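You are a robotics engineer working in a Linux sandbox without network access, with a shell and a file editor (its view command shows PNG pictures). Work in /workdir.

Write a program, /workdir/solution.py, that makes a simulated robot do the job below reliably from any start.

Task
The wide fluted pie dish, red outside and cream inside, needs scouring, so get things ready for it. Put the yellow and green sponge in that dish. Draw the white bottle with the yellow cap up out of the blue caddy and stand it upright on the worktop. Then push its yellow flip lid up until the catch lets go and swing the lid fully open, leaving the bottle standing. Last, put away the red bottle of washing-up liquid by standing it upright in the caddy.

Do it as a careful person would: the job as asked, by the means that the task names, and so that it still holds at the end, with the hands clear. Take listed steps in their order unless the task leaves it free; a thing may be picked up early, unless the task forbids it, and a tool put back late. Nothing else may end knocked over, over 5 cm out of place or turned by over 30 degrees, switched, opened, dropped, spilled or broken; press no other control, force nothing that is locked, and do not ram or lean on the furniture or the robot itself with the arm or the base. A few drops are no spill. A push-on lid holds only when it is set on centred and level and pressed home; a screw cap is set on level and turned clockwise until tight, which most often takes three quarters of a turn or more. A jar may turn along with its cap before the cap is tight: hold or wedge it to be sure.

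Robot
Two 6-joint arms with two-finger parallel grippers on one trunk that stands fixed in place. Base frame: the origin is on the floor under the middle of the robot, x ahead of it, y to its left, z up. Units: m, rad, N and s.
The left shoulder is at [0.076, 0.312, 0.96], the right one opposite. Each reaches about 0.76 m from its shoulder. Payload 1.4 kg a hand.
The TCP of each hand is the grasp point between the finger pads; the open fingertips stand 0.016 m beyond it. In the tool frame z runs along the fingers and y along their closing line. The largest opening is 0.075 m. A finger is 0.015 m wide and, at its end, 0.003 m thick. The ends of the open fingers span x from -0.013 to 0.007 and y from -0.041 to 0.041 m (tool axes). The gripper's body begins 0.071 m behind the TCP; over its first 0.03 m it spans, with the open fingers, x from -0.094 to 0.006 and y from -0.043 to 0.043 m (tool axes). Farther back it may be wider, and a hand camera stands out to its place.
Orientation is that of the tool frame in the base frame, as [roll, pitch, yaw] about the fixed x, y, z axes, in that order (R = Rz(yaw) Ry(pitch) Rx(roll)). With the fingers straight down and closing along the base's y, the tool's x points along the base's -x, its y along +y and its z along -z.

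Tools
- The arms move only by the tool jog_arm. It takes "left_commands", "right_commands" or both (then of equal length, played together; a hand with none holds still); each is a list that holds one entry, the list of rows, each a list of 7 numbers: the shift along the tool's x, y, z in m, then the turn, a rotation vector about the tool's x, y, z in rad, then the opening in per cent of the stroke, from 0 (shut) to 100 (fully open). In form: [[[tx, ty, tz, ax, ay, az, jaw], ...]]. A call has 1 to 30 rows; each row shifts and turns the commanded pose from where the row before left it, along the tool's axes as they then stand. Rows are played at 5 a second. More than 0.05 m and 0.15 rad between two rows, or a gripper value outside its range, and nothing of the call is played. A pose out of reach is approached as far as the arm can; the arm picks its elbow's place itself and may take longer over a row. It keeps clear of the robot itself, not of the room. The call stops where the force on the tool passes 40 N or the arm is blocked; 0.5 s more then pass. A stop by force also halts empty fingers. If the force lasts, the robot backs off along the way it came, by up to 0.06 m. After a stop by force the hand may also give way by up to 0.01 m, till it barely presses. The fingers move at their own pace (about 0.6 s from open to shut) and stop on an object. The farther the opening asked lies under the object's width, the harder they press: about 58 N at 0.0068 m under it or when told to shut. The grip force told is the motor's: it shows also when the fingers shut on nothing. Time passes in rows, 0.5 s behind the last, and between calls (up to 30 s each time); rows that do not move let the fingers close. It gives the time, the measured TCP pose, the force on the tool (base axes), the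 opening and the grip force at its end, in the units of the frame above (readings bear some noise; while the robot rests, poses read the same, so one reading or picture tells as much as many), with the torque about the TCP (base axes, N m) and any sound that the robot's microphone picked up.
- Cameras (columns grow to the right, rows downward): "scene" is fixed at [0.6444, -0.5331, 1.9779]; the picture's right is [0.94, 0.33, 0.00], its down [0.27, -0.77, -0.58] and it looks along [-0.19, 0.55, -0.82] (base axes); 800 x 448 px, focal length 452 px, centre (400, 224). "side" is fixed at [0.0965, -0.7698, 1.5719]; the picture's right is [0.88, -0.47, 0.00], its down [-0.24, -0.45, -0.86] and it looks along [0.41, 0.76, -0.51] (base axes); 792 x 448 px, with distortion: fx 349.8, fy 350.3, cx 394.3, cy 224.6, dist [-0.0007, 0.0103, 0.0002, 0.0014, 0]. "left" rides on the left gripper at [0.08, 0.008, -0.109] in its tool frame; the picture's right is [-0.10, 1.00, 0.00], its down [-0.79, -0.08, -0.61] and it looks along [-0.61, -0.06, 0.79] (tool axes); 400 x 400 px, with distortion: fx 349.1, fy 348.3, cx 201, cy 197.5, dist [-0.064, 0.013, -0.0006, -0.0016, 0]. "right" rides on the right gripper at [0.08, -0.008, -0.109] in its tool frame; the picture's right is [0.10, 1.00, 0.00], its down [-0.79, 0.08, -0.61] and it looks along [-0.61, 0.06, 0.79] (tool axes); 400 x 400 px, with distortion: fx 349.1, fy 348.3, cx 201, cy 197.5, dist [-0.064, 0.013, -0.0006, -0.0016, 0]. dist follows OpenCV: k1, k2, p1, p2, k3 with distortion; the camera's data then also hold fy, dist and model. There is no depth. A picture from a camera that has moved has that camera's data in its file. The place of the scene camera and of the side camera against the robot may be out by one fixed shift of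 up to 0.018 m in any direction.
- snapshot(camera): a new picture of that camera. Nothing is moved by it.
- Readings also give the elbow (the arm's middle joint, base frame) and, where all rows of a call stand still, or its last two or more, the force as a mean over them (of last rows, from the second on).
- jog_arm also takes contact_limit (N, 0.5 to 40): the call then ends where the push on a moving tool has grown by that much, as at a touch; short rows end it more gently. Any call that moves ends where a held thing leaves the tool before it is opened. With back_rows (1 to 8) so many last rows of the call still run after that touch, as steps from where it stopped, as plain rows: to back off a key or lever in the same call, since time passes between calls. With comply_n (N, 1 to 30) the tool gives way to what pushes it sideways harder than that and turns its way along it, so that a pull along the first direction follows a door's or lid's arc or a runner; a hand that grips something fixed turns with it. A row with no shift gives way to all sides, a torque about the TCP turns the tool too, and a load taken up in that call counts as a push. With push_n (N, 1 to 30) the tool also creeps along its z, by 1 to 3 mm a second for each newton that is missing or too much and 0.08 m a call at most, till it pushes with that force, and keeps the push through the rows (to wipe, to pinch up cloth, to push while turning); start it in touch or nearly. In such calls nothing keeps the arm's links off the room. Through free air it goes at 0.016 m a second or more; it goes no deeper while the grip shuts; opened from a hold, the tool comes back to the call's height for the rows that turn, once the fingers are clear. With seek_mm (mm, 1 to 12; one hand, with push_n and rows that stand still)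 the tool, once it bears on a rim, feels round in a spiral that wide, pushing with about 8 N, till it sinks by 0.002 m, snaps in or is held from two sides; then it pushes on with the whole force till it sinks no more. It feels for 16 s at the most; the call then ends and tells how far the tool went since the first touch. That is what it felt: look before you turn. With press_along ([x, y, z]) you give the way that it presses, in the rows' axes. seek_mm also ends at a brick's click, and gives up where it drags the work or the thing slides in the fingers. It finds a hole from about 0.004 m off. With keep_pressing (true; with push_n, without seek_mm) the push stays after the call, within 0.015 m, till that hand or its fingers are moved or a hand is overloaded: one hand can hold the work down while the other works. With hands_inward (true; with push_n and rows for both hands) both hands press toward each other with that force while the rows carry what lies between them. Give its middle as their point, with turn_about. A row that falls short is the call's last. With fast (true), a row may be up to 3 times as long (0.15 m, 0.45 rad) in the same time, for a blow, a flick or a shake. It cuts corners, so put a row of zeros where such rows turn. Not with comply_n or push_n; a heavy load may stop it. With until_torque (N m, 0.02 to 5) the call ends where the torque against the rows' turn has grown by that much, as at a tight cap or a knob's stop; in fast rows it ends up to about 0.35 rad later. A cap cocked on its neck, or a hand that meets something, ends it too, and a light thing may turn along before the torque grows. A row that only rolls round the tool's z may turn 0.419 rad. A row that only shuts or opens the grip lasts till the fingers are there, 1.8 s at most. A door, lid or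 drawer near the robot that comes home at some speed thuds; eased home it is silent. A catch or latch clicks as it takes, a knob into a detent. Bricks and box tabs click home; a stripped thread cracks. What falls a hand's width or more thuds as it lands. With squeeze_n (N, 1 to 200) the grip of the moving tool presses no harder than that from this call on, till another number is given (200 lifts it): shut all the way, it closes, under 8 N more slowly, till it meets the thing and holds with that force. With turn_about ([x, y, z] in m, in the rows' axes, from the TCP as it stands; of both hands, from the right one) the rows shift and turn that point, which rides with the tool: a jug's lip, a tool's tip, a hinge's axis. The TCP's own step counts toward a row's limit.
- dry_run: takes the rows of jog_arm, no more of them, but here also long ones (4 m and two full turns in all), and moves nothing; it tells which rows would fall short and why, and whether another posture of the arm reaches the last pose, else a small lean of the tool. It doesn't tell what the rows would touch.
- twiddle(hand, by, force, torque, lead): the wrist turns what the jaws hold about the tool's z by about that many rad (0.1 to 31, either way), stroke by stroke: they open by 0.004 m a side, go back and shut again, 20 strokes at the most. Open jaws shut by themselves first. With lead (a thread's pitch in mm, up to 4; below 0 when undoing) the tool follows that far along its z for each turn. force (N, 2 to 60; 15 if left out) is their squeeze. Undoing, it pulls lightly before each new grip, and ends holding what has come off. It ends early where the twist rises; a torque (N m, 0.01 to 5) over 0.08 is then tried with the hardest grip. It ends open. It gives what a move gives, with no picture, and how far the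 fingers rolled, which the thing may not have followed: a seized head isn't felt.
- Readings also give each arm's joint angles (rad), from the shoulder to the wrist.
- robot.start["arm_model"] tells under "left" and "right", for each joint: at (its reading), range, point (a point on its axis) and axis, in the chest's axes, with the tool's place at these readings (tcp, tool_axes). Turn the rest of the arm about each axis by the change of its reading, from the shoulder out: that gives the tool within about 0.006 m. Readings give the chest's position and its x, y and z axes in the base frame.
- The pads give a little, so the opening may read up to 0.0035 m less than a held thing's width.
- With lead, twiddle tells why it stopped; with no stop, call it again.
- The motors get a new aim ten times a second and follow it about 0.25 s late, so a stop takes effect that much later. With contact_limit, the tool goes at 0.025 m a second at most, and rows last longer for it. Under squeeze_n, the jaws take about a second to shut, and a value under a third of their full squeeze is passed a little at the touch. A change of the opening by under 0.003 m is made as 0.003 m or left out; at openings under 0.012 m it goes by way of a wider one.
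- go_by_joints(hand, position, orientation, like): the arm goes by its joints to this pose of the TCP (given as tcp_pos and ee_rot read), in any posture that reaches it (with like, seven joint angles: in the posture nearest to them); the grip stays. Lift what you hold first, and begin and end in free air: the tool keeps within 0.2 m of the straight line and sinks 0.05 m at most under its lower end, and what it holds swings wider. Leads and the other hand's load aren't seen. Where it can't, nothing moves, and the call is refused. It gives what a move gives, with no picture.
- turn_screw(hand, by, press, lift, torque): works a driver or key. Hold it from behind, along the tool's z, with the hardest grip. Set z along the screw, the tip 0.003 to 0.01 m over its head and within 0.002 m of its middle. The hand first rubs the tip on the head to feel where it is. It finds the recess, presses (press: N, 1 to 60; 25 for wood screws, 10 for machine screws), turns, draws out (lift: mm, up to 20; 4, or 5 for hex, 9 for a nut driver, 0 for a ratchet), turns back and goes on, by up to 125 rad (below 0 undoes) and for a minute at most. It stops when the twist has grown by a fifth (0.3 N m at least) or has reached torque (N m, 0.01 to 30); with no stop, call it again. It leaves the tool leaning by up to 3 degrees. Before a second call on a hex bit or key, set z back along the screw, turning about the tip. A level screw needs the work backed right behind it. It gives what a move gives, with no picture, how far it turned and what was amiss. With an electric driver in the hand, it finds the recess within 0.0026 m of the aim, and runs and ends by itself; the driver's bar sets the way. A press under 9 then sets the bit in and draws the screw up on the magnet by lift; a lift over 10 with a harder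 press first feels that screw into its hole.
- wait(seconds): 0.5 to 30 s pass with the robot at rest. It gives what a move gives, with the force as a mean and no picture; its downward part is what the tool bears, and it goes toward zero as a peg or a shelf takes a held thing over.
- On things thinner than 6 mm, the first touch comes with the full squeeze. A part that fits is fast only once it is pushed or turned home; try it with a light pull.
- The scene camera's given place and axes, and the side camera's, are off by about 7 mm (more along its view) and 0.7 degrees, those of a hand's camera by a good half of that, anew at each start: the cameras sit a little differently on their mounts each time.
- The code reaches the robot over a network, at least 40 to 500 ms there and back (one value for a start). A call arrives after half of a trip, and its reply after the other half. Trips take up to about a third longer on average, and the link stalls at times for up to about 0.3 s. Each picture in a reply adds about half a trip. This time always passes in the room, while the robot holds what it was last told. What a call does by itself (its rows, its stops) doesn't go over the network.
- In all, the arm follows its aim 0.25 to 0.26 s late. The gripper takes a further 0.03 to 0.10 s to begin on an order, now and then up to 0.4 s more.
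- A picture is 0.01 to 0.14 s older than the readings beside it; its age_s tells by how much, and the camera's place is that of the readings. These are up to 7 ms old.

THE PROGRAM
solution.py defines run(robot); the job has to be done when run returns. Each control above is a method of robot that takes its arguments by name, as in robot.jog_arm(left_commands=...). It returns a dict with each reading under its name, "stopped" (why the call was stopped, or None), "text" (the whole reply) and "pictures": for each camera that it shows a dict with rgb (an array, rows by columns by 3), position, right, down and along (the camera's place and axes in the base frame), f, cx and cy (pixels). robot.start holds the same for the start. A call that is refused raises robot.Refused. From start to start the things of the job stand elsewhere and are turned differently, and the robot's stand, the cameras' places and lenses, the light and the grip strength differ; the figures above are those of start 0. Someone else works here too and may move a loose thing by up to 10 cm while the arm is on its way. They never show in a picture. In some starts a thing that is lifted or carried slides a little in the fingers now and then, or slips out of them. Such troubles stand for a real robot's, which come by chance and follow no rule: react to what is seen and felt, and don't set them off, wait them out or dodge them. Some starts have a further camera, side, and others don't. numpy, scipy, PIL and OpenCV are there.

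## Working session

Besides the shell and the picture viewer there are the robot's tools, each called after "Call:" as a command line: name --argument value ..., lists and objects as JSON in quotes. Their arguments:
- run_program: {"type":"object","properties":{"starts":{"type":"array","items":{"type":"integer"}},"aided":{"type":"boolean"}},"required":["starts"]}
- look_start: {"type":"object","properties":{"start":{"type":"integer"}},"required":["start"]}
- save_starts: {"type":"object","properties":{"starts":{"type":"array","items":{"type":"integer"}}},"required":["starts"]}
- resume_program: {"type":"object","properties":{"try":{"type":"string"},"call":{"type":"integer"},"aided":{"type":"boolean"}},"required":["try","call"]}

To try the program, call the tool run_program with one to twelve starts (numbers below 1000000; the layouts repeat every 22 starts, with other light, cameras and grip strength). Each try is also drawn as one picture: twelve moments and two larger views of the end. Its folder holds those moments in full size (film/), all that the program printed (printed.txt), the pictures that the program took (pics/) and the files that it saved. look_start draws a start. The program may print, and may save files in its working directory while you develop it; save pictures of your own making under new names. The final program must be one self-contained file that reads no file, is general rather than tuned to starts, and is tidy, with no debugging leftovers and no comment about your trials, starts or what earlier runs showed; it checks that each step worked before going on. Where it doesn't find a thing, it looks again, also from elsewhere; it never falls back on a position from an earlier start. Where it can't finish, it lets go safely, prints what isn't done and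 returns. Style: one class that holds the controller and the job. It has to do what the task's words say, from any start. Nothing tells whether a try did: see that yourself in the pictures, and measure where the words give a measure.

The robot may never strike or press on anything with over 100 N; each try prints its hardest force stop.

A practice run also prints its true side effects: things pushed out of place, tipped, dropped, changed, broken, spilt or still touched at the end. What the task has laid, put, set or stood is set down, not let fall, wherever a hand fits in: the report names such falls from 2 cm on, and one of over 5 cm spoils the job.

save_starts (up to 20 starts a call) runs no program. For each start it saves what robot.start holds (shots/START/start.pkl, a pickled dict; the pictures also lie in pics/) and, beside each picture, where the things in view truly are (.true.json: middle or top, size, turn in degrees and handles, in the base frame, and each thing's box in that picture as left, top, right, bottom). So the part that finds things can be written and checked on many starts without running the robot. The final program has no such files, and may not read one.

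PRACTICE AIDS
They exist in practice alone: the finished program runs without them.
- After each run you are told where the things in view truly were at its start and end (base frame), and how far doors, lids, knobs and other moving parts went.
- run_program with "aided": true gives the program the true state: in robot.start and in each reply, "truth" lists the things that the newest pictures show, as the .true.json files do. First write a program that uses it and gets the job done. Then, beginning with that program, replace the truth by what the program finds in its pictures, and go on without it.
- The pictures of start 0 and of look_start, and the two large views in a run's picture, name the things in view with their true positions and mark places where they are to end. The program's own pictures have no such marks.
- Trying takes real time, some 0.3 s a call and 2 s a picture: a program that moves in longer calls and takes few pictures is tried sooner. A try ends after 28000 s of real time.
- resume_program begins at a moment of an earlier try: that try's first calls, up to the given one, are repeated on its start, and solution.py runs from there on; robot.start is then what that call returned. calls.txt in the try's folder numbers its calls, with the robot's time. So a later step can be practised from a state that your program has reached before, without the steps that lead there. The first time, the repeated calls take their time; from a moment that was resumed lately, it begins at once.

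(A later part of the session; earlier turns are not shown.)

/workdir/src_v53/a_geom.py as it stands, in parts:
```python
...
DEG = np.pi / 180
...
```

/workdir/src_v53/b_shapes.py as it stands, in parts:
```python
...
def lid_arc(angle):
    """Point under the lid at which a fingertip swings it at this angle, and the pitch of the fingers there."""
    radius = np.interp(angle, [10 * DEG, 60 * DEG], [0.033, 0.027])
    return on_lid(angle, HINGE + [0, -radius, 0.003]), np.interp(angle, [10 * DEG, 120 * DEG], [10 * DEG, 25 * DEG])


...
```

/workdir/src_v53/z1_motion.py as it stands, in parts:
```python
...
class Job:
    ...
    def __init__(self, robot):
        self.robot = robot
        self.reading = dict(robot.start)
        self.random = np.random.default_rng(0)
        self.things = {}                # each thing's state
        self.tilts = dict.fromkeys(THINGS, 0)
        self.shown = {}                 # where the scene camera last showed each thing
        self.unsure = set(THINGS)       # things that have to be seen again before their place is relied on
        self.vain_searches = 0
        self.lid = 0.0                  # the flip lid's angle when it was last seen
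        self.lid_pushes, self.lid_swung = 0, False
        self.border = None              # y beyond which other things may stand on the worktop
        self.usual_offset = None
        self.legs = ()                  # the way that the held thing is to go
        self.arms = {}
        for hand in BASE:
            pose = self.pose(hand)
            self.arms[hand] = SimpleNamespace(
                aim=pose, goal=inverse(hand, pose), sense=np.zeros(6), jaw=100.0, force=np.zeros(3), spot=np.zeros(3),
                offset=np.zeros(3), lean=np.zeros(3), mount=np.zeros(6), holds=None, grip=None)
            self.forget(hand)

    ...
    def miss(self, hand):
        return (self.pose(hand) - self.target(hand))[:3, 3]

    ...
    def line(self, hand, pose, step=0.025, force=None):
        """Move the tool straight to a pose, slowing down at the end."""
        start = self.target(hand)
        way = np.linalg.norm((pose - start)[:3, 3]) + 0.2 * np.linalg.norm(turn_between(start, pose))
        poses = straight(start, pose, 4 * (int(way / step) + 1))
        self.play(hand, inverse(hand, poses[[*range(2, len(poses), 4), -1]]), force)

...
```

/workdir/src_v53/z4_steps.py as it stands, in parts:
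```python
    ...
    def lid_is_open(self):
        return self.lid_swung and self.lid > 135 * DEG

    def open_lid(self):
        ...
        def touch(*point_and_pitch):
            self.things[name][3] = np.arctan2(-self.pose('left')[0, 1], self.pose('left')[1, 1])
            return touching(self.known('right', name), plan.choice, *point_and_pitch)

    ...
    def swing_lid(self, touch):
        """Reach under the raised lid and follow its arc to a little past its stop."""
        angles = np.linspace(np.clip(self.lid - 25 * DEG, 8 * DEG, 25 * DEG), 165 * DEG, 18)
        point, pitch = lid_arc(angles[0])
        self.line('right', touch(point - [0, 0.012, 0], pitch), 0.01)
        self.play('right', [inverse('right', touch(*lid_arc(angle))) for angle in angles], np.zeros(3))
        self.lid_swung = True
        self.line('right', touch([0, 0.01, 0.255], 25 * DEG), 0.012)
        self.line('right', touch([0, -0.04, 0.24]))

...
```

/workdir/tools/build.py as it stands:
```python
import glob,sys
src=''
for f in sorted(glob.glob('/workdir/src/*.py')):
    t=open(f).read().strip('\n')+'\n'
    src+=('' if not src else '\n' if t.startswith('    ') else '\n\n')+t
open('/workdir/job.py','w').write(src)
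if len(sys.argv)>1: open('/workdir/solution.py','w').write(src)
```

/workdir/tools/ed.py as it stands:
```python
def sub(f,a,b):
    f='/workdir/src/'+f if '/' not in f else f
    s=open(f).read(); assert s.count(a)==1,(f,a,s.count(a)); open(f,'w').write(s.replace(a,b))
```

View /workdir/view/p.png

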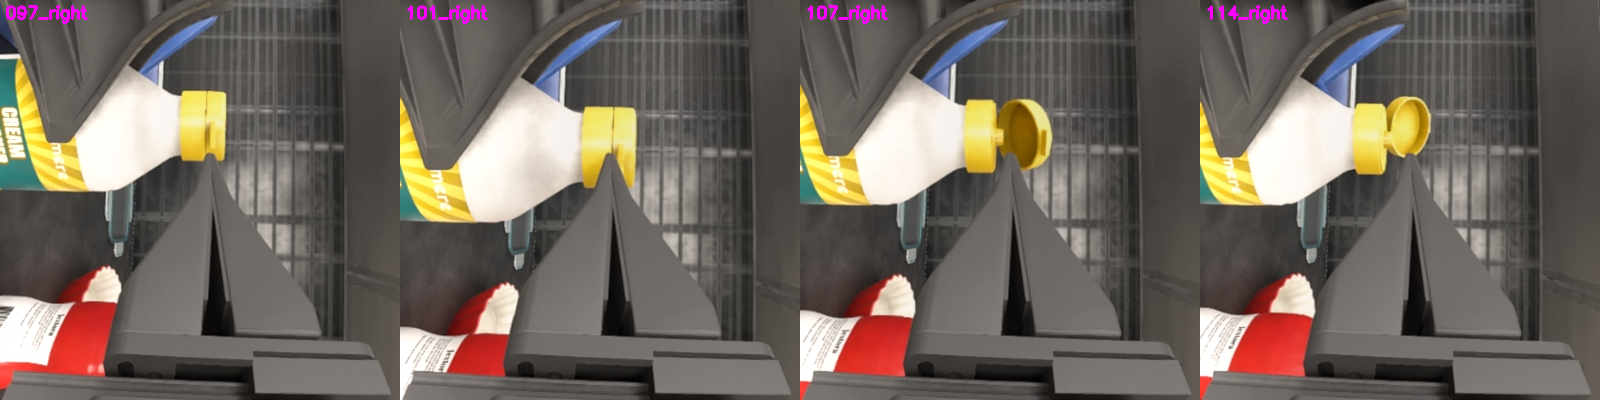

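```bash
cd /workdir && cat tools/devsol.sh; cat dev.py; cat devlib.py | head -150; ls runs | tail -60 | tr '\n' ' '
```

```text
#!/bin/bash
# usage: devsol.sh [RUN CALL]
cd /workdir; python3 tools/build.py
R=None; [ -n "$1" ] && R="('$1',$2)"
printf "import sys\nsys.path.insert(0,'/workdir')\nimport dev\ndef run(robot): dev.go(robot,$R)\n" > solution.py
import sys,os,pickle,time,copy,glob,traceback
sys.path[:0]=['/workdir','/workdir/tools']
import job
from job import *
from dims import states
np.set_printoptions(precision=4,suppress=True,linewidth=220)
import builtins
LOG=[]
def print(*a): LOG.append(' '.join(map(str,a)))
def say(*a): print(*a); builtins.print(*a)
job.print=say
KEY=dict(white='white bottle',red='red bottle')
LIMIT=10
def mm(v): return '('+','.join(f'{x*1e3:.0f}' for x in v)+')'
def st(s): return f'({s[0]:.3f},{s[1]:.3f},{s[2]:.3f},{np.degrees(s[3]):.0f})'
class Spy:
    def __init__(s,r): s.r=r; s.start=r.start; s.Refused=r.Refused; s.n=0; s.truth={}; s.T={}; s.log=[]; s.busy=lambda:(); s.note(r.start)
    def note(s,rep):
        t=rep.get('truth')
        if t:
            for x in (t['things'] if isinstance(t,dict) else t):
                o=s.truth.get(x['name'])
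                if o and 'centre' in x and x['name'] in('pie dish','carry caddy','sponge','cream cleaner','washing-up liquid') and np.linalg.norm(np.subtract(x['centre'],o['centre']))>0.008 and x['name'] not in s.busy(): say(f'  [{s.n}] MOVED',x['name'],mm(np.subtract(x['centre'],o['centre'])),x.get('tilt'))
                s.truth[x['name']]=x
            s.T={KEY.get(k,k):v for k,v in states(list(s.truth.values())).items()}
        if rep.get('stopped'): say('  !!stopped',s.n,rep['stopped'])
        for k in rep:
            if any(w in k for w in('reach','sound','hear','short','clear')): print('  !!',s.n,k,rep[k])
        s.log.append((s.n,{k:v for k,v in rep.items() if k!='pictures'}))
        return rep
    def __getattr__(s,n):
        def f(**k):
            rep=getattr(s.r,n)(**k); s.n+=1; return s.note(rep)
        return f
class Dev(Job):
    def __init__(s,robot,resume=None):
        super().__init__(Spy(robot)); s.saved={}; s.resumed=bool(resume); s.robot.busy=lambda:[{'red bottle':'washing-up liquid','white bottle':'cream cleaner'}.get(n,n) for n in s.unsure]
        if resume:
            run,k=resume; old=pickle.load(open(glob.glob(f'/workdir/runs/{run}*')[0]+'/states.pkl','rb'))[k]
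            rd=old.pop('reading')|s.reading; arms=old.pop('arms')
            for h in arms: s.arms[h].__dict__.update(arms[h].__dict__)
            s.__dict__.update(old); s.reading=rd; s.robot.n=k; s.resumed=True
            if 'shown' not in old: s.shown={n:(v.copy(),0) for n,v in s.things.items() if n not in s.unsure}
            if s.usual_offset is None and old.get('registered'): s.usual_offset=s.arms['right'].offset*[1,1,0]
    def keep(s):
        d={k:v for k,v in s.__dict__.items() if k not in('robot','saved')}; d['reading']=d['reading']|{'pictures':{}}
        s.saved[s.robot.n]=copy.deepcopy(d)
    def where(s):
        return '>'.join(f.name for f in traceback.extract_stack() if f.filename.endswith('job.py') and f.name not in('run','<lambda>','play','bring','attempt','act','work','<genexpr>'))
    def recover(s,*a):
        s.troubles=getattr(s,'troubles',0)+1
        if s.troubles>LIMIT: raise SystemExit('too many troubles')
        super().recover(*a)
    def attempt(s,action,*args):
        def act():
            try: action(*args)
            except Exception as e:
                if not isinstance(e,(RuntimeError,s.robot.Refused)): say('BUG',traceback.format_exc())
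                raise
        return super().attempt(act)
    def get_ready(s):
        if not s.resumed: super().get_ready()
    def calibrate(s,h,p):
        r=super().calibrate(h,p); print('  calib',h,r,mm(s.arms[h].mount)); return r
    def play(s,h,*a,**k):
        try: super().play(h,*a,**k)
        finally:
            A=s.arms[h]; P=s.pose(h); G=s.target(h); z=P[:3,2]
            print(f"[{s.robot.n}] {s.reading['time']:.1f} {h[0].upper()} {s.where()} p={mm(P[:3,3])} hp={np.degrees(np.arctan2(z[1],z[0])):.0f},{np.degrees(np.arcsin(-z[2])):.0f} e={mm((P-G)[:3,3])} {np.degrees(np.linalg.norm(turn_between(P,G))):.1f}d aim={mm((A.aim-P)[:3,3])} w={A.model[12]:.1f} gap={s.gap(h)*1e3:.1f}")
            s.keep()
    def jaws(s,h,*a):
        super().jaws(h,*a); print(f"[{s.robot.n}] {s.reading['time']:.1f} {h[0].upper()} jaws {a} gap={s.gap(h)*1e3:.1f} force={s.reading[h+'_grasp_force']} e={mm(s.miss(h))}"); s.keep()
    def look_for(s,n):
        say(f'[{s.robot.n}] look_for',n); super().look_for(n); print(f'[{s.robot.n}] found',st(s.things[n]),s.tilts[n],'true',st(s.robot.T.get(n,np.zeros(4)))); s.keep()
    def survey(s,*a,**k):
        r=super().survey(*a,**k); T=s.robot.T
        print(f'[{s.robot.n}] survey {r*1e3:.0f}','unsure',sorted(s.unsure),*[f"{n[0]}{st(v)}"+(f'/{s.tilts[n]}' if s.tilts[n] else '')+(mm((v-T[n])[:2]) if n in T else '') for n,v in s.things.items()])
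        if T: print('      TRUE',*[f"{n[0]}{st(v)}" for n,v in T.items()],'tilts',[(n[:5],x.get('tilt')) for n,x in s.robot.truth.items() if x.get('tilt')],'lid',s.robot.truth.get('cream cleaner flip lid',{}).get('now'))
        s.keep(); return r
    def sight(s,h,n,*reach):
        old=job.locate; got=[]
        def loc(*a): r=old(*a); got.append(r); return r
        job.locate=loc
        try: return super().sight(h,n,*reach)
        finally:
            job.locate=old; T=s.robot.T; s.keep()
            if got: print(f'[{s.robot.n}] sight',h[0].upper(),n,st(got[0][0]),f'reach {reach[0]} lean {np.degrees(got[0][0][4:]).round(1)} sup {got[0][1]:.2f}',(f"lid {np.degrees(s.lid):.0f}/{s.robot.truth.get('cream cleaner flip lid',{}).get('now')}" if n[0]=='w' and s.lid_pushes else ''),'offset',mm(s.arms[h].offset),('vs true '+mm((got[0][0]-T[n])[:3])+f' {np.degrees(wrap(got[0][0][3]-T[n][3],np.pi)):.0f}') if n in T else '')
    def follow(s,h,v):
        r=super().follow(h,v)
        if s.arms[h].holds=='red bottle': print(f'  follow off {r*1e3:.0f} offset',mm(s.arms[h].offset))
        return r
    def plan(s,*legs):
        p=super().plan(*legs)
        if any(a.holds for a in s.arms.values()): print('  replan',legs,p.choice.round(3),f'margin {p.margin*1e3:.0f} cost {p.cost:.2f}')
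        return p
    def choose(s,rate,b):
        p=super().choose(rate,b)
        if len(b) in(3,5): print('  choice',p.choice.round(3),f'margin {p.margin*1e3:.0f}')
        return p
    def best_plan(s,*a):
        p=super().best_plan(*a); print('  plan',p.legs,p.choice.round(3),f'margin {p.margin*1e3:.0f} cost {p.cost:.2f}'); return p
def go(robot,resume=None,cls=Dev):
    j=cls(robot,resume)
    try: j.run()
    except SystemExit as e: say(e)
    finally: open('log.txt','w').write('\n'.join(LOG)); LOG.clear(); pickle.dump(j.saved,open('states.pkl','wb')); pickle.dump(j.robot.log,open('log.pkl','wb'))
class Nudge(Dev):
    """Emulates a thing having been moved: the program's belief is made stale just before it plans."""
    def stale(s,names):
        rng=s.__dict__.setdefault('nr',np.random.default_rng(int(abs(s.pose('left')[0,3])*1e5)+int(abs(s.things['dish'][1])*1e4)))
        R={'sponge':0.055,'red bottle':0.04,'white bottle':0.04,'dish':0.125}
        for _ in range(200):
            d=np.r_[level(rng.uniform(0,7))*rng.uniform(0.04,0.1),rng.uniform(-0.4,0.4)*(names[0] in('sponge','red bottle')),0,0]; p=s.things[names[0]]+d
            rest=s.blocks('left',{n:v for n,v in s.things.items() if n not in names})
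            pts=np.vstack([placed(s.things[n]+d+s.shift('left'),around(b,0.0)*[1,1,0]+0.01*UP) for n in names for b in s.thing(n).blocks[:1]])
            if pts[:,0].min()>EDGE+0.02 and pts[:,0].max()<0.85 and room(pts,0.0,solid(rest))>0.01: break
        else: return
        for n in names:
            s.things[n]=s.things[n]+d
            if n in s.shown: s.shown[n]=(s.shown[n][0]+d,s.shown[n][1])
        say(f'[{s.robot.n}] STALE',names,mm(d[:2]))
    def once(s,key,p):
        done=s.__dict__.setdefault('nudged',set())
        if key in done: return False
        done.add(key); return s.random.random()<p
    def best_plan(s,name,*a):
        if s.once(name,0.7): s.stale(['caddy',name] if s.site_of(name)=='caddy' else [name])
        return super().best_plan(name,*a)
    def open_lid(s):
        if s.once('lid',0.5): s.stale(['white bottle'])
        return super().open_lid()
    def plan(s,*legs):
        name,hand,site=legs[0]
        if s.arms[hand].holds and site!='worktop' and s.once(site,0.7): s.stale([site])
        return super().plan(*legs)
import numpy as np,pickle,time
from scipy.spatial.transform import Rotation as Rot
np.set_printoptions(precision=4,suppress=True,linewidth=200)
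def rotv(v): return Rot.from_rotvec(v).as_matrix()
def logR(R): return Rot.from_matrix(R).as_rotvec()
def tool(yaw,pitch,roll=0):
    y,p=np.radians(yaw),np.radians(pitch)
    z=np.array([np.cos(y)*np.cos(p),np.sin(y)*np.cos(p),-np.sin(p)])
    yy=np.array([-np.sin(y),np.cos(y),0]); x=np.cross(yy,z)
    return np.c_[x,yy,z]@rotv([0,0,np.radians(roll)])
class Dev:
    def __init__(s,robot):
        s.r=robot; s.last=robot.start; s.log=[]; s.cmd={}; s.jaw={}
        s.truth={}; s.note(robot.start,'start')
        for h in ('left','right'):
            s.cmd[h]=s.pose(h); s.jaw[h]=min(100,s.last[h+'_finger_gap']/0.075*100)
    def note(s,rep,tag):
        if 'left_tcp_pos' in rep or 'right_tcp_pos' in rep: s.last={**s.last,**rep}
        s.log.append((tag,rep,dict(s.cmd)))
        t=rep.get('truth')
        if t:
            for x in (t['things'] if isinstance(t,dict) else t): s.truth[x['name']]=x
        return rep
    def pose(s,h): return np.array(s.last[h+'_tcp_pos']),Rot.from_euler('xyz',s.last[h+'_ee_rot']).as_matrix()
    def show(s,h,tag=''):
        p,R=s.pose(h);c=s.cmd[h]
        print(f"[{len(s.log)-1}] {tag} t={s.last['time']} {h} p={p} err_mm={np.round((p-c[0])*1e3,1)} deg={np.round(np.degrees(logR(R@c[1].T)),1)} F={s.last[h+'_ft_force']} M={s.last[h+'_moment']} gap={s.last[h+'_finger_gap']} g={s.last[h+'_grasp_force']} stop={s.last.get('stopped')}")
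    def move(s,h,p=None,R=None,jaw=None,step=0.03,ang=0.12,hold=0,tag='',**kw):
        p0,R0=s.cmd[h]; p=p0 if p is None else np.array(p,float); R=R0 if R is None else R
        if jaw is not None: s.jaw[h]=jaw
        m=pathok(h,(p0,R0),(p,R))
        if m<0: raise RuntimeError(f'unreachable {tag} {h} {p} {m}')
        w=logR(R0.T@R); n=max(1,int(np.ceil(max(np.linalg.norm(p-p0)/step,np.linalg.norm(w)/ang))))
        rows=[];Rk=R0
        for k in range(n):
            rows.append([*(Rk.T@(p-p0)/n),*(w/n),s.jaw[h]]); Rk=Rk@rotv(w/n)
        rows+=[[0]*6+[s.jaw[h]]]*hold
        s.cmd[h]=(p,R)
        for i in range(0,len(rows),30):
            rep=s.note(s.r.jog_arm(**{h+'_commands':[[[float(v) for v in r] for r in rows[i:i+30]]]},**kw),tag)
            for k in rep:
                if 'reach' in k or 'sound' in k or 'hear' in k or 'short' in k: print('   !!',k,rep[k])
            if rep['stopped']: break
        s.show(h,tag); return rep
    def snap(s,cam,tag=''): return s.note(s.r.snapshot(camera=cam),tag or 'snap '+cam)
    def save(s,fn='log.pkl'): pickle.dump(s.log,open(fn,'wb'))

BASE={'left':np.array([0.06,0.3,0.96]),'right':np.array([0.06,-0.3,0.96])}
LF=np.hypot(0.245,0.06); AF=np.arctan2(0.06,0.245)
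def ik(h,p,R):
    "returns q (heading,q2,q3,q4,q5,q6), margin (rad), elbow, j4, W"
    z,x=R[:,2],R[:,0]; W=p-0.166*z-0.044*x; v=W-BASE[h]
    a=np.arctan2(v[1],v[0]); er=np.array([np.cos(a),np.sin(a),0]); n=np.array([-np.sin(a),np.cos(a),0])
    q5=np.arcsin(np.clip(z@n,-1,1)); p4=np.arctan2(-z[2],z@er)
    d=np.cos(p4)*er-np.sin(p4)*np.array([0,0,1.]); x0=np.cross(n,d); y0=np.cross(z,x0)
    q6=np.arctan2(x@y0,x@x0)
    J=W-0.074*d; r=(J-BASE[h])@er-0.02; zz=J[2]-0.96; D=np.hypot(r,zz)
    c=(D*D+0.264**2-LF**2)/(2*D*0.264); c2=(0.264**2+LF**2-D*D)/(2*0.264*LF)
    if abs(c)>1 or abs(c2)>1: return None,-1
    q2=np.arctan2(r,zz)-np.arccos(c); q3=np.pi-np.arccos(c2)+AF; q4=p4-q2-q3+np.pi/2
    q=np.array([a,q2,q3,q4,q5,q6])
    m=min(q2+1.536,2.06-q2,q3-AF,3.05-q3,1.536-abs(q4),1.536-abs(q5),2.06-abs(q6))
    return q,m
def pathok(h,a,b):
    w=logR(a[1].T@b[1])
    return min(ik(h,a[0]+t*(np.array(b[0])-a[0]),a[1]@rotv(w*t))[1] for t in np.linspace(0,1,21)[1:])
047_start68 047_start69 048_start64 048_start65 048_start70 048_start71 048_start72 048_start73 048_start74 048_start75 049_start76 049_start77 049_start78 049_start79 049_start80 049_start81 049_start82 049_start83 049_start84 049_start85 049_start86 049_start87 050_start102 050_start124 050_start88 050_start89 050_start90 050_start91 050_start92 050_start93 050_start94 050_start95 050_start96 050_start97 051_start100 051_start101 051_start103 051_start104 051_start105 051_start106 051_start107 051_start108 051_start109 051_start110 051_start98 051_start99 052_start100 052_start108 053_start111 053_start112 053_start113 053_start114 053_start115 053_start116 053_start117 053_start118 053_start119 053_start120 053_start121 053_start122 
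```

View /workdir/runs/053_start117/film.png

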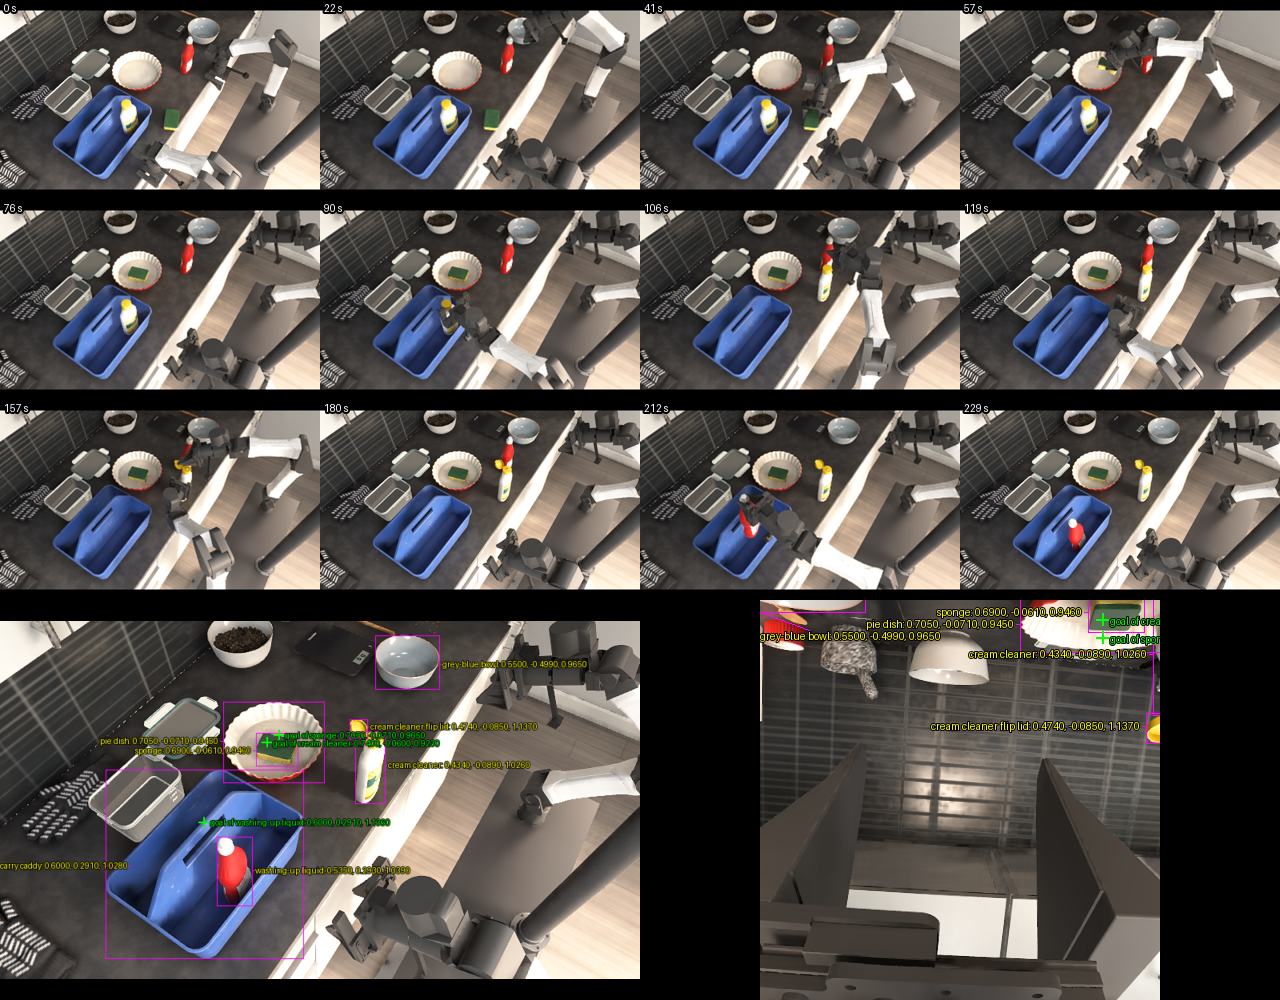

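```bash
cd /workdir && for d in runs/0{3[5-9],4,5}*; do [ -f $d/log.txt ] && echo -n "$(basename $d): " && grep -o "lid [0-9]*/[0-9.-]*" $d/log.txt | tr '\n' ' ' && echo; done 2>/dev/null | grep lid | awk '{print}' | cut -c1-140
```

```text
035_start22: lid 40/39.6 lid 150/150.0 
035_start23: lid 60/63.3 lid 150/150.0 
035_start24: lid 30/29.7 lid 150/150.0 
035_start25: lid 60/68.7 lid 150/150.0 
035_start26: lid 60/53.4 lid 150/150.0 
035_start27: lid 50/48.5 lid 150/150.0 
035_start28: lid 30/33.9 lid 140/150.0 
035_start29: lid 60/58.7 lid 150/150.0 
035_start30: lid 40/42.4 lid 150/150.0 
035_start31: lid 30/32.1 lid 150/150.0 
035_start32: lid 30/32.3 lid 150/150.0 
035_start34: lid 40/41.4 lid 140/150.0 
038_start40: lid 50/44.5 lid 150/150.0 
038_start41: lid 0/-0.0 lid 0/-0.0 lid 0/-0.0 lid 40/45.3 lid 150/150.0 
038_start42: lid 50/53.5 lid 150/150.0 
038_start43: lid 40/34.2 lid 150/150.0 
038_start44: lid 40/39.8 lid 150/150.0 lid 150/0.0 
038_start45: lid 50/48.4 lid 150/149.8 
038_start46: lid 40/43.6 lid 150/150.0 
038_start47: lid 50/55.2 lid 150/150.0 
038_start48: lid 60/69.6 lid 150/150.0 
038_start49: lid 50/51.3 lid 150/150.0 
038_start50: lid 50/56.5 lid 150/150.0 
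038_start51: lid 40/37.6 lid 150/150.0 
039_start43: lid 50/41.3 lid 150/150.0 
039_start44: lid 40/40.6 lid 150/150.0 
039_start49: lid 40/44.8 lid 150/150.0 
039_start52: lid 50/47.7 lid 150/150.0 
039_start53: lid 40/42.2 lid 150/150.0 
039_start54: lid 40/37.8 lid 150/150.0 
039_start55: lid 30/31.8 lid 150/150.0 
039_start57: lid 40/45.8 lid 150/150.0 
039_start58: lid 60/57.3 lid 150/150.0 
039_start59: lid 30/34.0 lid 150/150.0 
047_start46: lid 30/35.0 lid 150/150.0 
047_start56: lid 40/46.5 lid 140/150.0 
047_start60: lid 30/32.9 lid 150/150.0 
047_start61: lid 30/29.3 lid 150/150.0 
047_start62: lid 50/45.3 lid 150/150.0 
047_start63: lid 40/40.1 lid 150/150.0 
047_start65: lid 50/49.9 lid 150/150.0 
047_start66: lid 50/45.0 lid 150/150.0 
047_start67: lid 60/68.0 lid 150/150.0 
047_start68: lid 40/40.0 lid 150/150.0 
047_start69: lid 60/55.9 lid 150/150.0 
048_start64: lid 40/47.1 lid 150/150.0 
048_start65: lid 40/39.6 lid 150/150.0 
048_start70: lid 40/37.7 lid 150/150.0 
048_start71: lid 50/46.4 lid 150/150.0 
048_start72: lid 40/42.2 lid 150/148.7 
048_start73: lid 60/65.0 lid 150/150.0 
048_start74: lid 40/40.2 lid 150/150.0 
048_start75: lid 30/32.4 lid 150/150.0 
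052_start100: lid 30/32.4 lid 150/150.0 
052_start108: lid 40/40.8 lid 150/150.0 
```

```bash
cd /workdir && pkill -f mock4; grep -c . /tmp/mB.txt; grep -A3 '!!' /tmp/mB.txt | cut -c1-400; tools/devsol.sh
```

```text
45
     !!Trouble: there is no room to move the sponge 
     !!Trouble: there is no room to move the sponge 
     !!Trouble: there is no room to move the sponge DEAD d[ 0.629 -0.242  0.   ] c[ 0.534  0.249 -1.571] w[ 0.475  0.159 -1.571] r[ 0.466 -0.169 -1.606] s[ 0.527 -0.009  1.962] d=0.33
240 L20 14s <d -57,-55> |sLd(13) @5 c2.1 [0.42 0.02]->[0.   0.01] |wLw(17) @19 c0.9 [0.47 0.26]->[0.44 0.01] |lid [h130 p6 s13 m20 at 0.45 yaw -61] |rLc(34) @13 c0.3 [ 0.42 -0.2 ]->[-0.   -0.06] d=0.32
241 L21 13s |sRd(26) @5 c1.4 [ 0.41 -0.04]->[-0.    0.01] |wLw(21) @0 c0.7 [0.55 0.09]->[ 0.44 -0.09] |lid [h130 p2 s14 m31 at 0.43 yaw -64] |rRc(26) @8 c1.0 [ 0.47 -0.26]->[ 0.07 -0.07] d=0.22
```

Call:
run_program --starts '[116]' --aided true

```text
start 116: the program ran to its end; ended at 238 s after 126 calls; force stops 0; side effects: none; picture: runs/054_start116/film.png
truly, at the start (base frame, m): sponge middle [0.411, -0.125, 0.939]; pie dish middle [0.742, -0.341, 0.945], turned -94.0 degrees; cream cleaner middle [0.541, 0.103, 1.03], turned -90.0 degrees; main worktop top [0.74, -0.16, 0.923], turned -90.0 degrees; cream cleaner flip lid middle [0.541, 0.103, 1.137], turned to -0.0 degrees (shut 0.0, open 150.0); washing-up liquid middle [0.508, -0.249, 1.035], turned 34.0 degrees; carry caddy middle [0.6, 0.193, 1.028], turned -90.0 degrees; cutlery drawer middle [0.575, 0.399, 0.718], slid to 0.0 (shut 0.0, open 0.42); grey-blue bowl middle [0.55, -0.597, 0.965], turned -90.0 degrees
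truly, at the end (base frame, m): sponge middle [0.747, -0.336, 0.946]; pie dish middle [0.742, -0.341, 0.945], turned -95.0 degrees; cream cleaner middle [0.417, -0.086, 1.026], turned -61.0 degrees; main worktop top [0.74, -0.16, 0.923], turned -90.0 degrees; cream cleaner flip lid middle [0.452, -0.068, 1.137], turned to 148.5 degrees (shut 0.0, open 150.0); washing-up liquid middle [0.531, 0.124, 1.039], turned 76.0 degrees; carry caddy middle [0.6, 0.193, 1.028], turned -90.0 degrees
truly, parts that move: cream cleaner flip lid turns from 0 (shut) to 150 (open) degrees: -0 at the start, -0 to 148.5 on the way, 148.5 at the end; cutlery drawer slides from 0 (shut) to 420 (open) mm: 0 at the start, 0 to 0 on the way, 0 at the end; right lid clip turns from 0 (shut) to 90 (open) degrees: 0 at the start, 0 to 0 on the way, 0 at the end; front lid clip turns from 0 (shut) to 90 (open) degrees: 0 at the start, 0 to 0 on the way, 0 at the end; back lid clip turns from 0 (shut) to 90 (open) degrees: 0 at the start, 0 to 0 on the way, 0 at the end
Next: put the sponge in the dish
Next: stand the white bottle on the worktop
Next: open the flip lid
Next: stand the red bottle in the caddy
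The job is done.
```

```bash
cd /workdir && grep -n -B3 -A14 "pop_lid" runs/054_start116/log.txt | cut -c1-220 | tail -40; echo; for d in runs/04[78]* runs/052*; do grep "swing_lid p=" $d/log.txt | cut -c1-170; done
```

```text
88-[73] 136.7 R jaws (0,) gap=0.0 force=45.7 e=(-3,-3,-0)
89-[74] 141.5 R open_lid>travel>swing p=(340,-124,1145) hp=43,1 e=(-0,6,-6) 1.9d aim=(0,1,-0) w=0.0 gap=0.0
90-[75] sight R white bottle (0.406,-0.083,0.938,-61) reach 0.05 lean [-3.1 -4.4] sup 0.63  offset (-20,50,15) vs true (-10,3,15) 1
91:[76] 144.2 R open_lid>pop_lid>line p=(366,-107,1136) hp=42,1 e=(1,1,-1) 0.5d aim=(2,1,4) w=0.0 gap=0.0
92:[77] 145.3 R open_lid>pop_lid>settle p=(364,-109,1141) hp=42,-1 e=(-0,-0,4) 0.7d aim=(-2,-0,1) w=0.0 gap=0.0
93:[78] 146.4 R open_lid>pop_lid>settle p=(365,-108,1134) hp=43,1 e=(1,0,-3) 0.9d aim=(0,-0,-4) w=0.0 gap=0.0
94-[79] sight R white bottle (0.408,-0.083,0.937,-62) reach 0.012 lean [-3.1 -5. ] sup 0.51  offset (-18,50,14) vs true (-8,3,14) -0
95:[80] 149.3 R open_lid>pop_lid>line p=(378,-101,1135) hp=42,0 e=(0,1,-1) 0.0d aim=(3,1,4) w=0.0 gap=0.0
96:[81] 154.2 R open_lid>pop_lid p=(371,-104,1210) hp=43,-13 e=(-8,-3,70) 14.3d aim=(-2,-1,9) w=0.0 gap=0.0
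97:[82] 155.8 R open_lid>pop_lid>line p=(346,-128,1214) hp=43,-14 e=(0,-0,4) 0.5d aim=(-2,-0,-4) w=0.0 gap=0.0
98-[83] 157.9 R open_lid>line p=(348,-119,1148) hp=42,-0 e=(1,0,1) 0.4d aim=(-0,1,-6) w=0.0 gap=0.0
99-[84] sight R white bottle (0.408,-0.083,0.941,-60) reach 0.012 lean [-3.8  0.4] sup 0.65 lid 40/37.7 offset (-18,51,18) vs true (-9,3,18) 1
100-[85] 161.7 R open_lid>swing_lid>line p=(376,-102,1160) hp=42,11 e=(1,1,-2) 0.5d aim=(-0,1,2) w=0.0 gap=0.0
101-[86] 166.3 R open_lid>swing_lid p=(436,-67,1163) hp=42,24 e=(-1,2,5) 0.6d aim=(2,0,-7) w=0.0 gap=0.0
102-[87] 168.4 R open_lid>swing_lid>line p=(404,-86,1201) hp=42,25 e=(-1,0,-1) 0.2d aim=(-2,-2,7) w=0.0 gap=0.0
103-[88] 170.8 R open_lid>swing_lid>line p=(359,-112,1182) hp=43,-0 e=(-1,-1,1) 0.3d aim=(-2,-1,1) w=0.0 gap=0.0
104-[89] 172.3 R open_lid>line p=(346,-119,1152) hp=43,-0 e=(-1,-0,1) 0.3d aim=(-1,-0,0) w=0.0 gap=0.0
105-[90] sight R white bottle (0.408,-0.086,0.939,-63) reach 0.012 lean [-2.9 -5.4] sup 0.75 lid 150/148.4 offset (-18,48,16) vs true (-9,0,16) -2
106-[91] 175.0 R open_lid>line p=(320,-136,1159) hp=43,-0 e=(-0,0,-0) 0.2d aim=(-1,-0,-2) w=0.0 gap=0.0
107-[92] 179.8 R open_lid>park>travel>swing p=(280,-301,1180) hp=-0,30 e=(0,-1,-0) 0.2d aim=(-1,-1,1) w=0.0 gap=0.0
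108-[93] 181.5 R jaws (0.075,) gap=74.5 force=0.1 e=(0,-2,-0)
109-[94] 183.1 L jaws (0.075,) gap=75.0 force=0.0 e=(3,-0,-1)
110-[95] 185.6 L open_lid>let_go>draw_back>line p=(380,6,1042) hp=-62,2 e=(2,4,2) 0.3d aim=(-2,1,-3) w=0.0 gap=75.0
111-[96] 190.5 L open_lid>let_go>park>travel>swing p=(279,302,1182) hp=1,29 e=(-1,2,2) 0.7d aim=(-1,1,1) w=0.0 gap=75.0

[109] 256.9 R open_lid>swing_lid p=(483,-96,1147) hp=43,24 e=(1,-1,7) 0.9d aim=(0,2,-13) w=0.0 gap=0.0
[83] 183.6 R open_lid>swing_lid p=(465,-56,1167) hp=41,25 e=(0,0,4) 0.3d aim=(1,1,-9) w=0.0 gap=0.0
[115] 257.6 R open_lid>swing_lid p=(491,-247,1142) hp=40,24 e=(-0,0,10) 1.8d aim=(2,-0,-15) w=0.0 gap=0.0
[79] 165.5 R open_lid>swing_lid p=(488,-79,1143) hp=50,23 e=(-1,-1,14) 2.3d aim=(2,3,-20) w=0.0 gap=0.0
[105] 267.3 R open_lid>swing_lid p=(468,-102,1147) hp=25,23 e=(-1,1,12) 1.6d aim=(2,-1,-13) w=0.0 gap=0.0
[133] 316.1 R open_lid>swing_lid p=(466,-78,1154) hp=52,23 e=(-2,1,11) 2.0d aim=(2,1,-16) w=0.0 gap=0.0
[81] 238.8 R open_lid>swing_lid p=(473,-63,1144) hp=38,23 e=(-0,-0,13) 2.0d aim=(1,2,-17) w=0.0 gap=0.0
[80] 166.2 R open_lid>swing_lid p=(464,-45,1150) hp=50,24 e=(-2,-1,10) 1.6d aim=(3,2,-15) w=0.0 gap=0.0
[80] 176.0 R open_lid>swing_lid p=(473,33,1167) hp=38,24 e=(-0,1,3) 0.5d aim=(3,1,-9) w=0.0 gap=0.0
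[136] 308.5 R open_lid>swing_lid p=(464,-65,1147) hp=37,23 e=(-2,1,12) 2.1d aim=(2,1,-16) w=0.0 gap=0.0
[108] 239.4 R open_lid>swing_lid p=(453,-90,1158) hp=20,24 e=(-2,-2,8) 1.0d aim=(2,-0,-8) w=0.0 gap=0.0
[111] 318.8 R open_lid>swing_lid p=(449,12,1146) hp=47,23 e=(-1,-0,15) 2.5d aim=(2,2,-19) w=0.0 gap=0.0
[130] 402.3 R open_lid>swing_lid p=(473,-76,1145) hp=41,23 e=(-1,-0,13) 1.9d aim=(2,2,-17) w=0.0 gap=0.0
[134] 390.4 R open_lid>swing_lid p=(480,-88,1154) hp=31,23 e=(-1,1,11) 1.7d aim=(2,-0,-13) w=0.0 gap=0.0
[133] 363.9 R open_lid>swing_lid p=(442,-17,1164) hp=32,24 e=(0,-0,5) 0.9d aim=(2,1,-7) w=0.0 gap=0.0
[95] 207.2 R open_lid>swing_lid p=(428,-74,1162) hp=40,25 e=(-2,-1,1) 0.4d aim=(2,2,-6) w=0.0 gap=0.0
[101] 253.2 R open_lid>swing_lid p=(437,-109,1148) hp=19,23 e=(-1,1,11) 1.8d aim=(1,-1,-12) w=0.0 gap=0.0
[116] 269.0 R open_lid>swing_lid p=(463,-115,1149) hp=36,23 e=(-1,-0,12) 1.8d aim=(1,1,-13) w=0.0 gap=0.0
[99] 216.9 R open_lid>swing_lid p=(448,-78,1145) hp=46,23 e=(-1,-0,12) 1.8d aim=(2,2,-15) w=0.0 gap=0.0
[84] 155.7 R open_lid>swing_lid p=(465,-23,1167) hp=50,25 e=(0,0,5) 0.6d aim=(1,1,-9) w=0.0 gap=0.0
[97] 194.6 R open_lid>swing_lid p=(464,22,1145) hp=49,23 e=(-2,0,14) 2.1d aim=(3,2,-19) w=0.0 gap=0.0
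```

```bash
cd /workdir && cat tools/ed.py && python3 - <<'E'
import sys; sys.path.insert(0,'tools')
from ed import sub
sub('src/z4_steps.py','''        return self.lid_swung and self.lid > 135 * DEG
''','''        """Whether the lid has been swung and shows at its stop or, after a second swing, all but there."""
        return self.lid_swings > 0 and self.lid > (145 if self.lid_swings == 1 else 135) * DEG
''')
sub('src/z4_steps.py','''follow its arc to a little past its stop."""''','''follow its arc until its stop holds the fingers back."""''')
sub('src/z4_steps.py','''        self.lid_swung = True
''','''        for angle in (178 * DEG, 191 * DEG):
            if self.miss('right')[2] < 0.009:
                self.line('right', touch(*lid_arc(angle)), force=np.zeros(3))
        self.lid_swings += 1
''')
sub('src/z1_motion.py','self.lid_pushes, self.lid_swung = 0, False','self.lid_pushes = self.lid_swings = 0')
E
grep -rn lid_swung src tools dev.py; tools/devsol.sh; cat tools/mock3.py
```

```text
def sub(f,a,b):
    f='/workdir/src/'+f if '/' not in f else f
    s=open(f).read(); assert s.count(a)==1,(f,a,s.count(a)); open(f,'w').write(s.replace(a,b))
from dims import *
import job
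KEY=dict(white='white bottle',red='red bottle')
class R:
    class Refused(Exception): pass
class M(Job):
    def __init__(s,i,T=None,verbose=False):
        st,T0=load(i); r=R(); r.start=st; super().__init__(r); s.W={KEY.get(k,k):v.copy() for k,v in (T or T0).items()}; s.rows=0; s.calls=0; s.pics=0; s.tl=0.; s.verbose=verbose; s.worst=[]; s.out=[]
    def calibrate(s,h,p): return True
    def go(s,h,p): pass
    def jog(s,h,rows,**o): s.rows+=len(rows); s.calls+=1
    def play(s,h,goals,force=None):
        goals=np.atleast_2d(goals); a=s.arms[h]
        if slack(goals).min()<-0.02: raise RuntimeError('out of reach')
        s.rows+=len(goals)+1; s.calls+=1; a.goal=goals[-1]; P=forward(h,a.goal)[0]; a.aim=P
        if force is not None and force[2]<-6.9: P=shifted(P,0.05*UP); s.tl=31*DEG
        s.reading[h+'_tcp_pos']=P[:3,3]; s.reading[h+'_ee_rot']=Rotation.from_matrix(P[:3,:3]).as_euler('xyz')
        if a.holds: s.W[a.holds]=state_of(P@np.linalg.inv(a.grip))
    def jaws(s,h,o,squeeze=200): s.reading[h+'_finger_gap']=o; s.calls+=1; s.rows+=3
    def shut_on(s,h,n,w,q): s.unsure.add(n); s.reading[h+'_finger_gap']=w
    def survey(s,at_rest=0):
        s.pics+=1; held={a.holds for a in s.arms.values()}
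        for n in s.W:
            s.things[n]=s.W[n].copy()
            if n not in held: s.unsure.discard(n)
        return 0.0
    def sight(s,*a): s.pics+=1; s.lid=s.tl; return np.zeros(4)
    def swing_lid(s,t): super().swing_lid(t); s.tl=150*DEG
    def swing(s,h,*p,**k):
        a=s.arms[h]; c=np.array([a.goal,*p]); q=np.linspace(c[:-1],c[1:],30)
        if s.things:
            b=s.blocks(h,s.things,a.holds); m=s.margin(h,q,s.gap(h),b,a.model[12]).min()
            if a.holds: m=min(m,s.load_margin(h,s.thing(a.holds),forward(h,q)[0]@np.linalg.inv(a.grip),b).min())
            s.out.append(f"{m*1e3:.0f}")
        super().swing(h,*p,**k)
    def best_plan(s,*a):
        p=super().best_plan(*a); s.out.append('|'+'+'.join(f'{n[0]}{h[0].upper()}{t[0]}' for n,h,t in p.legs)+f'({p.margin*1e3:.0f})'); return p
    def choose(s,rate,b):
        p=super().choose(rate,b)
        if len(b)==3: s.out.append(f'[h{p.choice[0]*1e3:.0f} p{p.choice[1]/DEG:.0f} s{p.choice[2]/DEG:.0f} m{p.margin*1e3:.0f} at {s.things["white bottle"][0]:.2f} yaw {s.things["white bottle"][3]/DEG:.0f}]')
        return p
    def open_lid(s): s.out.append('|lid'); super().open_lid()
def go(i,T=None):
    m=M(i,T); t=time.time()
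    job.print=lambda *a:m.out.append('\n     !!'+' '.join(map(str,a))) if a[0] not in('Next:','The job is done.') else 0
    m.run(); print(i,f'{time.time()-t:.0f}s rows {m.rows} calls {m.calls} pics {m.pics}',*m.out,flush=True)
if __name__=='__main__':
    for i in range(int(sys.argv[1]),int(sys.argv[2])): go(i)
```

Call:
run_program --starts '[116,72,56]' --aided true

```text
start 116: the program ran to its end; ended at 235 s after 123 calls; force stops 0; side effects: none; picture: runs/055_start116/film.png
truly, at the start (base frame, m): sponge middle [0.411, -0.125, 0.939]; pie dish middle [0.742, -0.341, 0.945], turned -94.0 degrees; cream cleaner middle [0.541, 0.103, 1.03], turned -90.0 degrees; main worktop top [0.74, -0.16, 0.923], turned -90.0 degrees; cream cleaner flip lid middle [0.541, 0.103, 1.137], turned to -0.0 degrees (shut 0.0, open 150.0); washing-up liquid middle [0.508, -0.249, 1.035], turned 34.0 degrees; carry caddy middle [0.6, 0.193, 1.028], turned -90.0 degrees; cutlery drawer middle [0.575, 0.399, 0.718], slid to 0.0 (shut 0.0, open 0.42); grey-blue bowl middle [0.55, -0.597, 0.965], turned -90.0 degrees
truly, at the end (base frame, m): sponge middle [0.745, -0.335, 0.946]; pie dish middle [0.742, -0.341, 0.945], turned -95.0 degrees; cream cleaner middle [0.415, -0.088, 1.026], turned -62.0 degrees; main worktop top [0.74, -0.16, 0.923], turned -90.0 degrees; cream cleaner flip lid middle [0.45, -0.069, 1.137], turned to 150.0 degrees (shut 0.0, open 150.0); washing-up liquid middle [0.532, 0.124, 1.039], turned 75.0 degrees; carry caddy middle [0.6, 0.193, 1.028], turned -90.0 degrees
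truly, parts that move: cream cleaner flip lid turns from 0 (shut) to 150 (open) degrees: -0 at the start, -0 to 150 on the way, 150 at the end; cutlery drawer slides from 0 (shut) to 420 (open) mm: 0 at the start, 0 to 0 on the way, 0 at the end; right lid clip turns from 0 (shut) to 90 (open) degrees: 0 at the start, 0 to 0 on the way, 0 at the end; front lid clip turns from 0 (shut) to 90 (open) degrees: 0 at the start, 0 to 0 on the way, 0 at the end; back lid clip turns from 0 (shut) to 90 (open) degrees: 0 at the start, 0 to 0 on the way, 0 at the end
Next: put the sponge in the dish
Next: stand the white bottle on the worktop
Next: open the flip lid
Next: stand the red bottle in the caddy
The job is done.

start 72: the program ran to its end; ended at 247 s after 139 calls; force stops 0; side effects: none; picture: runs/055_start72/film.png
truly, at the start (base frame, m): sponge middle [0.411, -0.125, 0.939]; pie dish middle [0.742, -0.341, 0.945], turned -94.0 degrees; cream cleaner middle [0.541, 0.103, 1.03], turned -90.0 degrees; main worktop top [0.74, -0.16, 0.923], turned -90.0 degrees; cream cleaner flip lid middle [0.541, 0.103, 1.137], turned to -0.0 degrees (shut 0.0, open 150.0); washing-up liquid middle [0.508, -0.249, 1.035], turned 34.0 degrees; carry caddy middle [0.6, 0.193, 1.028], turned -90.0 degrees; cutlery drawer middle [0.575, 0.399, 0.718], slid to 0.0 (shut 0.0, open 0.42); grey-blue bowl middle [0.55, -0.597, 0.965], turned -90.0 degrees
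truly, at the end (base frame, m): sponge middle [0.745, -0.34, 0.946]; pie dish middle [0.742, -0.341, 0.945], turned -94.0 degrees; cream cleaner middle [0.417, -0.091, 1.026], turned -62.0 degrees; main worktop top [0.74, -0.16, 0.923], turned -90.0 degrees; cream cleaner flip lid middle [0.451, -0.073, 1.137], turned to 150.0 degrees (shut 0.0, open 150.0); washing-up liquid middle [0.531, 0.116, 1.039], turned 73.0 degrees; carry caddy middle [0.6, 0.193, 1.028], turned -90.0 degrees
truly, parts that move: cream cleaner flip lid turns from 0 (shut) to 150 (open) degrees: -0 at the start, -0 to 150 on the way, 150 at the end; cutlery drawer slides from 0 (shut) to 420 (open) mm: 0 at the start, 0 to 0 on the way, 0 at the end; right lid clip turns from 0 (shut) to 90 (open) degrees: 0 at the start, 0 to 0 on the way, 0 at the end; front lid clip turns from 0 (shut) to 90 (open) degrees: 0 at the start, 0 to 0 on the way, 0 at the end; back lid clip turns from 0 (shut) to 90 (open) degrees: 0 at the start, 0 to 0 on the way, 0 at the end
Next: put the sponge in the dish
Next: stand the white bottle on the worktop
  !!stopped 41 stopped (left hand): the held thing left the tool; the commanded pose is now the measured one
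Trouble: the left arm stopped: stopped (left hand): the held thing left the tool; the commanded pose is now the measured one
Next: stand the white bottle on the worktop
Next: open the flip lid
Next: stand the red bottle in the caddy
The job is done.

start 56: the program ran to its end; ended at 285 s after 150 calls; force stops 0; side effects: none; picture: runs/055_start56/film.png
truly, at the start (base frame, m): sponge middle [0.441, -0.105, 0.939]; pie dish middle [0.652, -0.14, 0.945], turned -174.0 degrees; cream cleaner middle [0.505, 0.15, 1.03], turned -90.0 degrees; main worktop top [0.74, -0.16, 0.923], turned -90.0 degrees; cream cleaner flip lid middle [0.505, 0.15, 1.137], turned to -0.0 degrees (shut 0.0, open 150.0); washing-up liquid middle [0.454, -0.269, 1.035], turned 164.0 degrees; carry caddy middle [0.564, 0.24, 1.028], turned -90.0 degrees; grey-blue bowl middle [0.514, -0.55, 0.965], turned -90.0 degrees
truly, at the end (base frame, m): sponge middle [0.653, -0.127, 0.946]; pie dish middle [0.652, -0.14, 0.945], turned -175.0 degrees; cream cleaner middle [0.449, -0.054, 1.026], turned -51.0 degrees; main worktop top [0.74, -0.16, 0.923], turned -90.0 degrees; cream cleaner flip lid middle [0.48, -0.029, 1.137], turned to 150.0 degrees (shut 0.0, open 150.0); washing-up liquid middle [0.5, 0.26, 1.039], turned -130.0 degrees; carry caddy middle [0.564, 0.24, 1.028], turned -90.0 degrees; grey-blue bowl middle [0.514, -0.55, 0.965], turned -90.0 degrees
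truly, parts that move: cream cleaner flip lid turns from 0 (shut) to 150 (open) degrees: -0 at the start, -0 to 150 on the way, 150 at the end; cutlery drawer slides from 0 (shut) to 420 (open) mm: 0 at the start, 0 to 0 on the way, 0 at the end; front lid clip turns from 0 (shut) to 90 (open) degrees: 0 at the start, 0 to 0 on the way, 0 at the end; right lid clip turns from 0 (shut) to 90 (open) degrees: 0 at the start, 0 to 0 on the way, 0 at the end; left lid clip turns from 0 (shut) to 90 (open) degrees: 0 at the start, 0 to 0 on the way, 0 at the end; back lid clip turns from 0 (shut) to 90 (open) degrees: 0 at the start, 0 to 0 on the way, 0 at the end
Next: put the sponge in the dish
Next: stand the white bottle on the worktop
  !!stopped 44 stopped (left hand): the held thing left the tool; the commanded pose is now the measured one
Trouble: the left arm stopped: stopped (left hand): the held thing left the tool; the commanded pose is now the measured one
Next: stand the white bottle on the worktop
Next: open the flip lid
Next: stand the red bottle in the caddy
The job is done.
```

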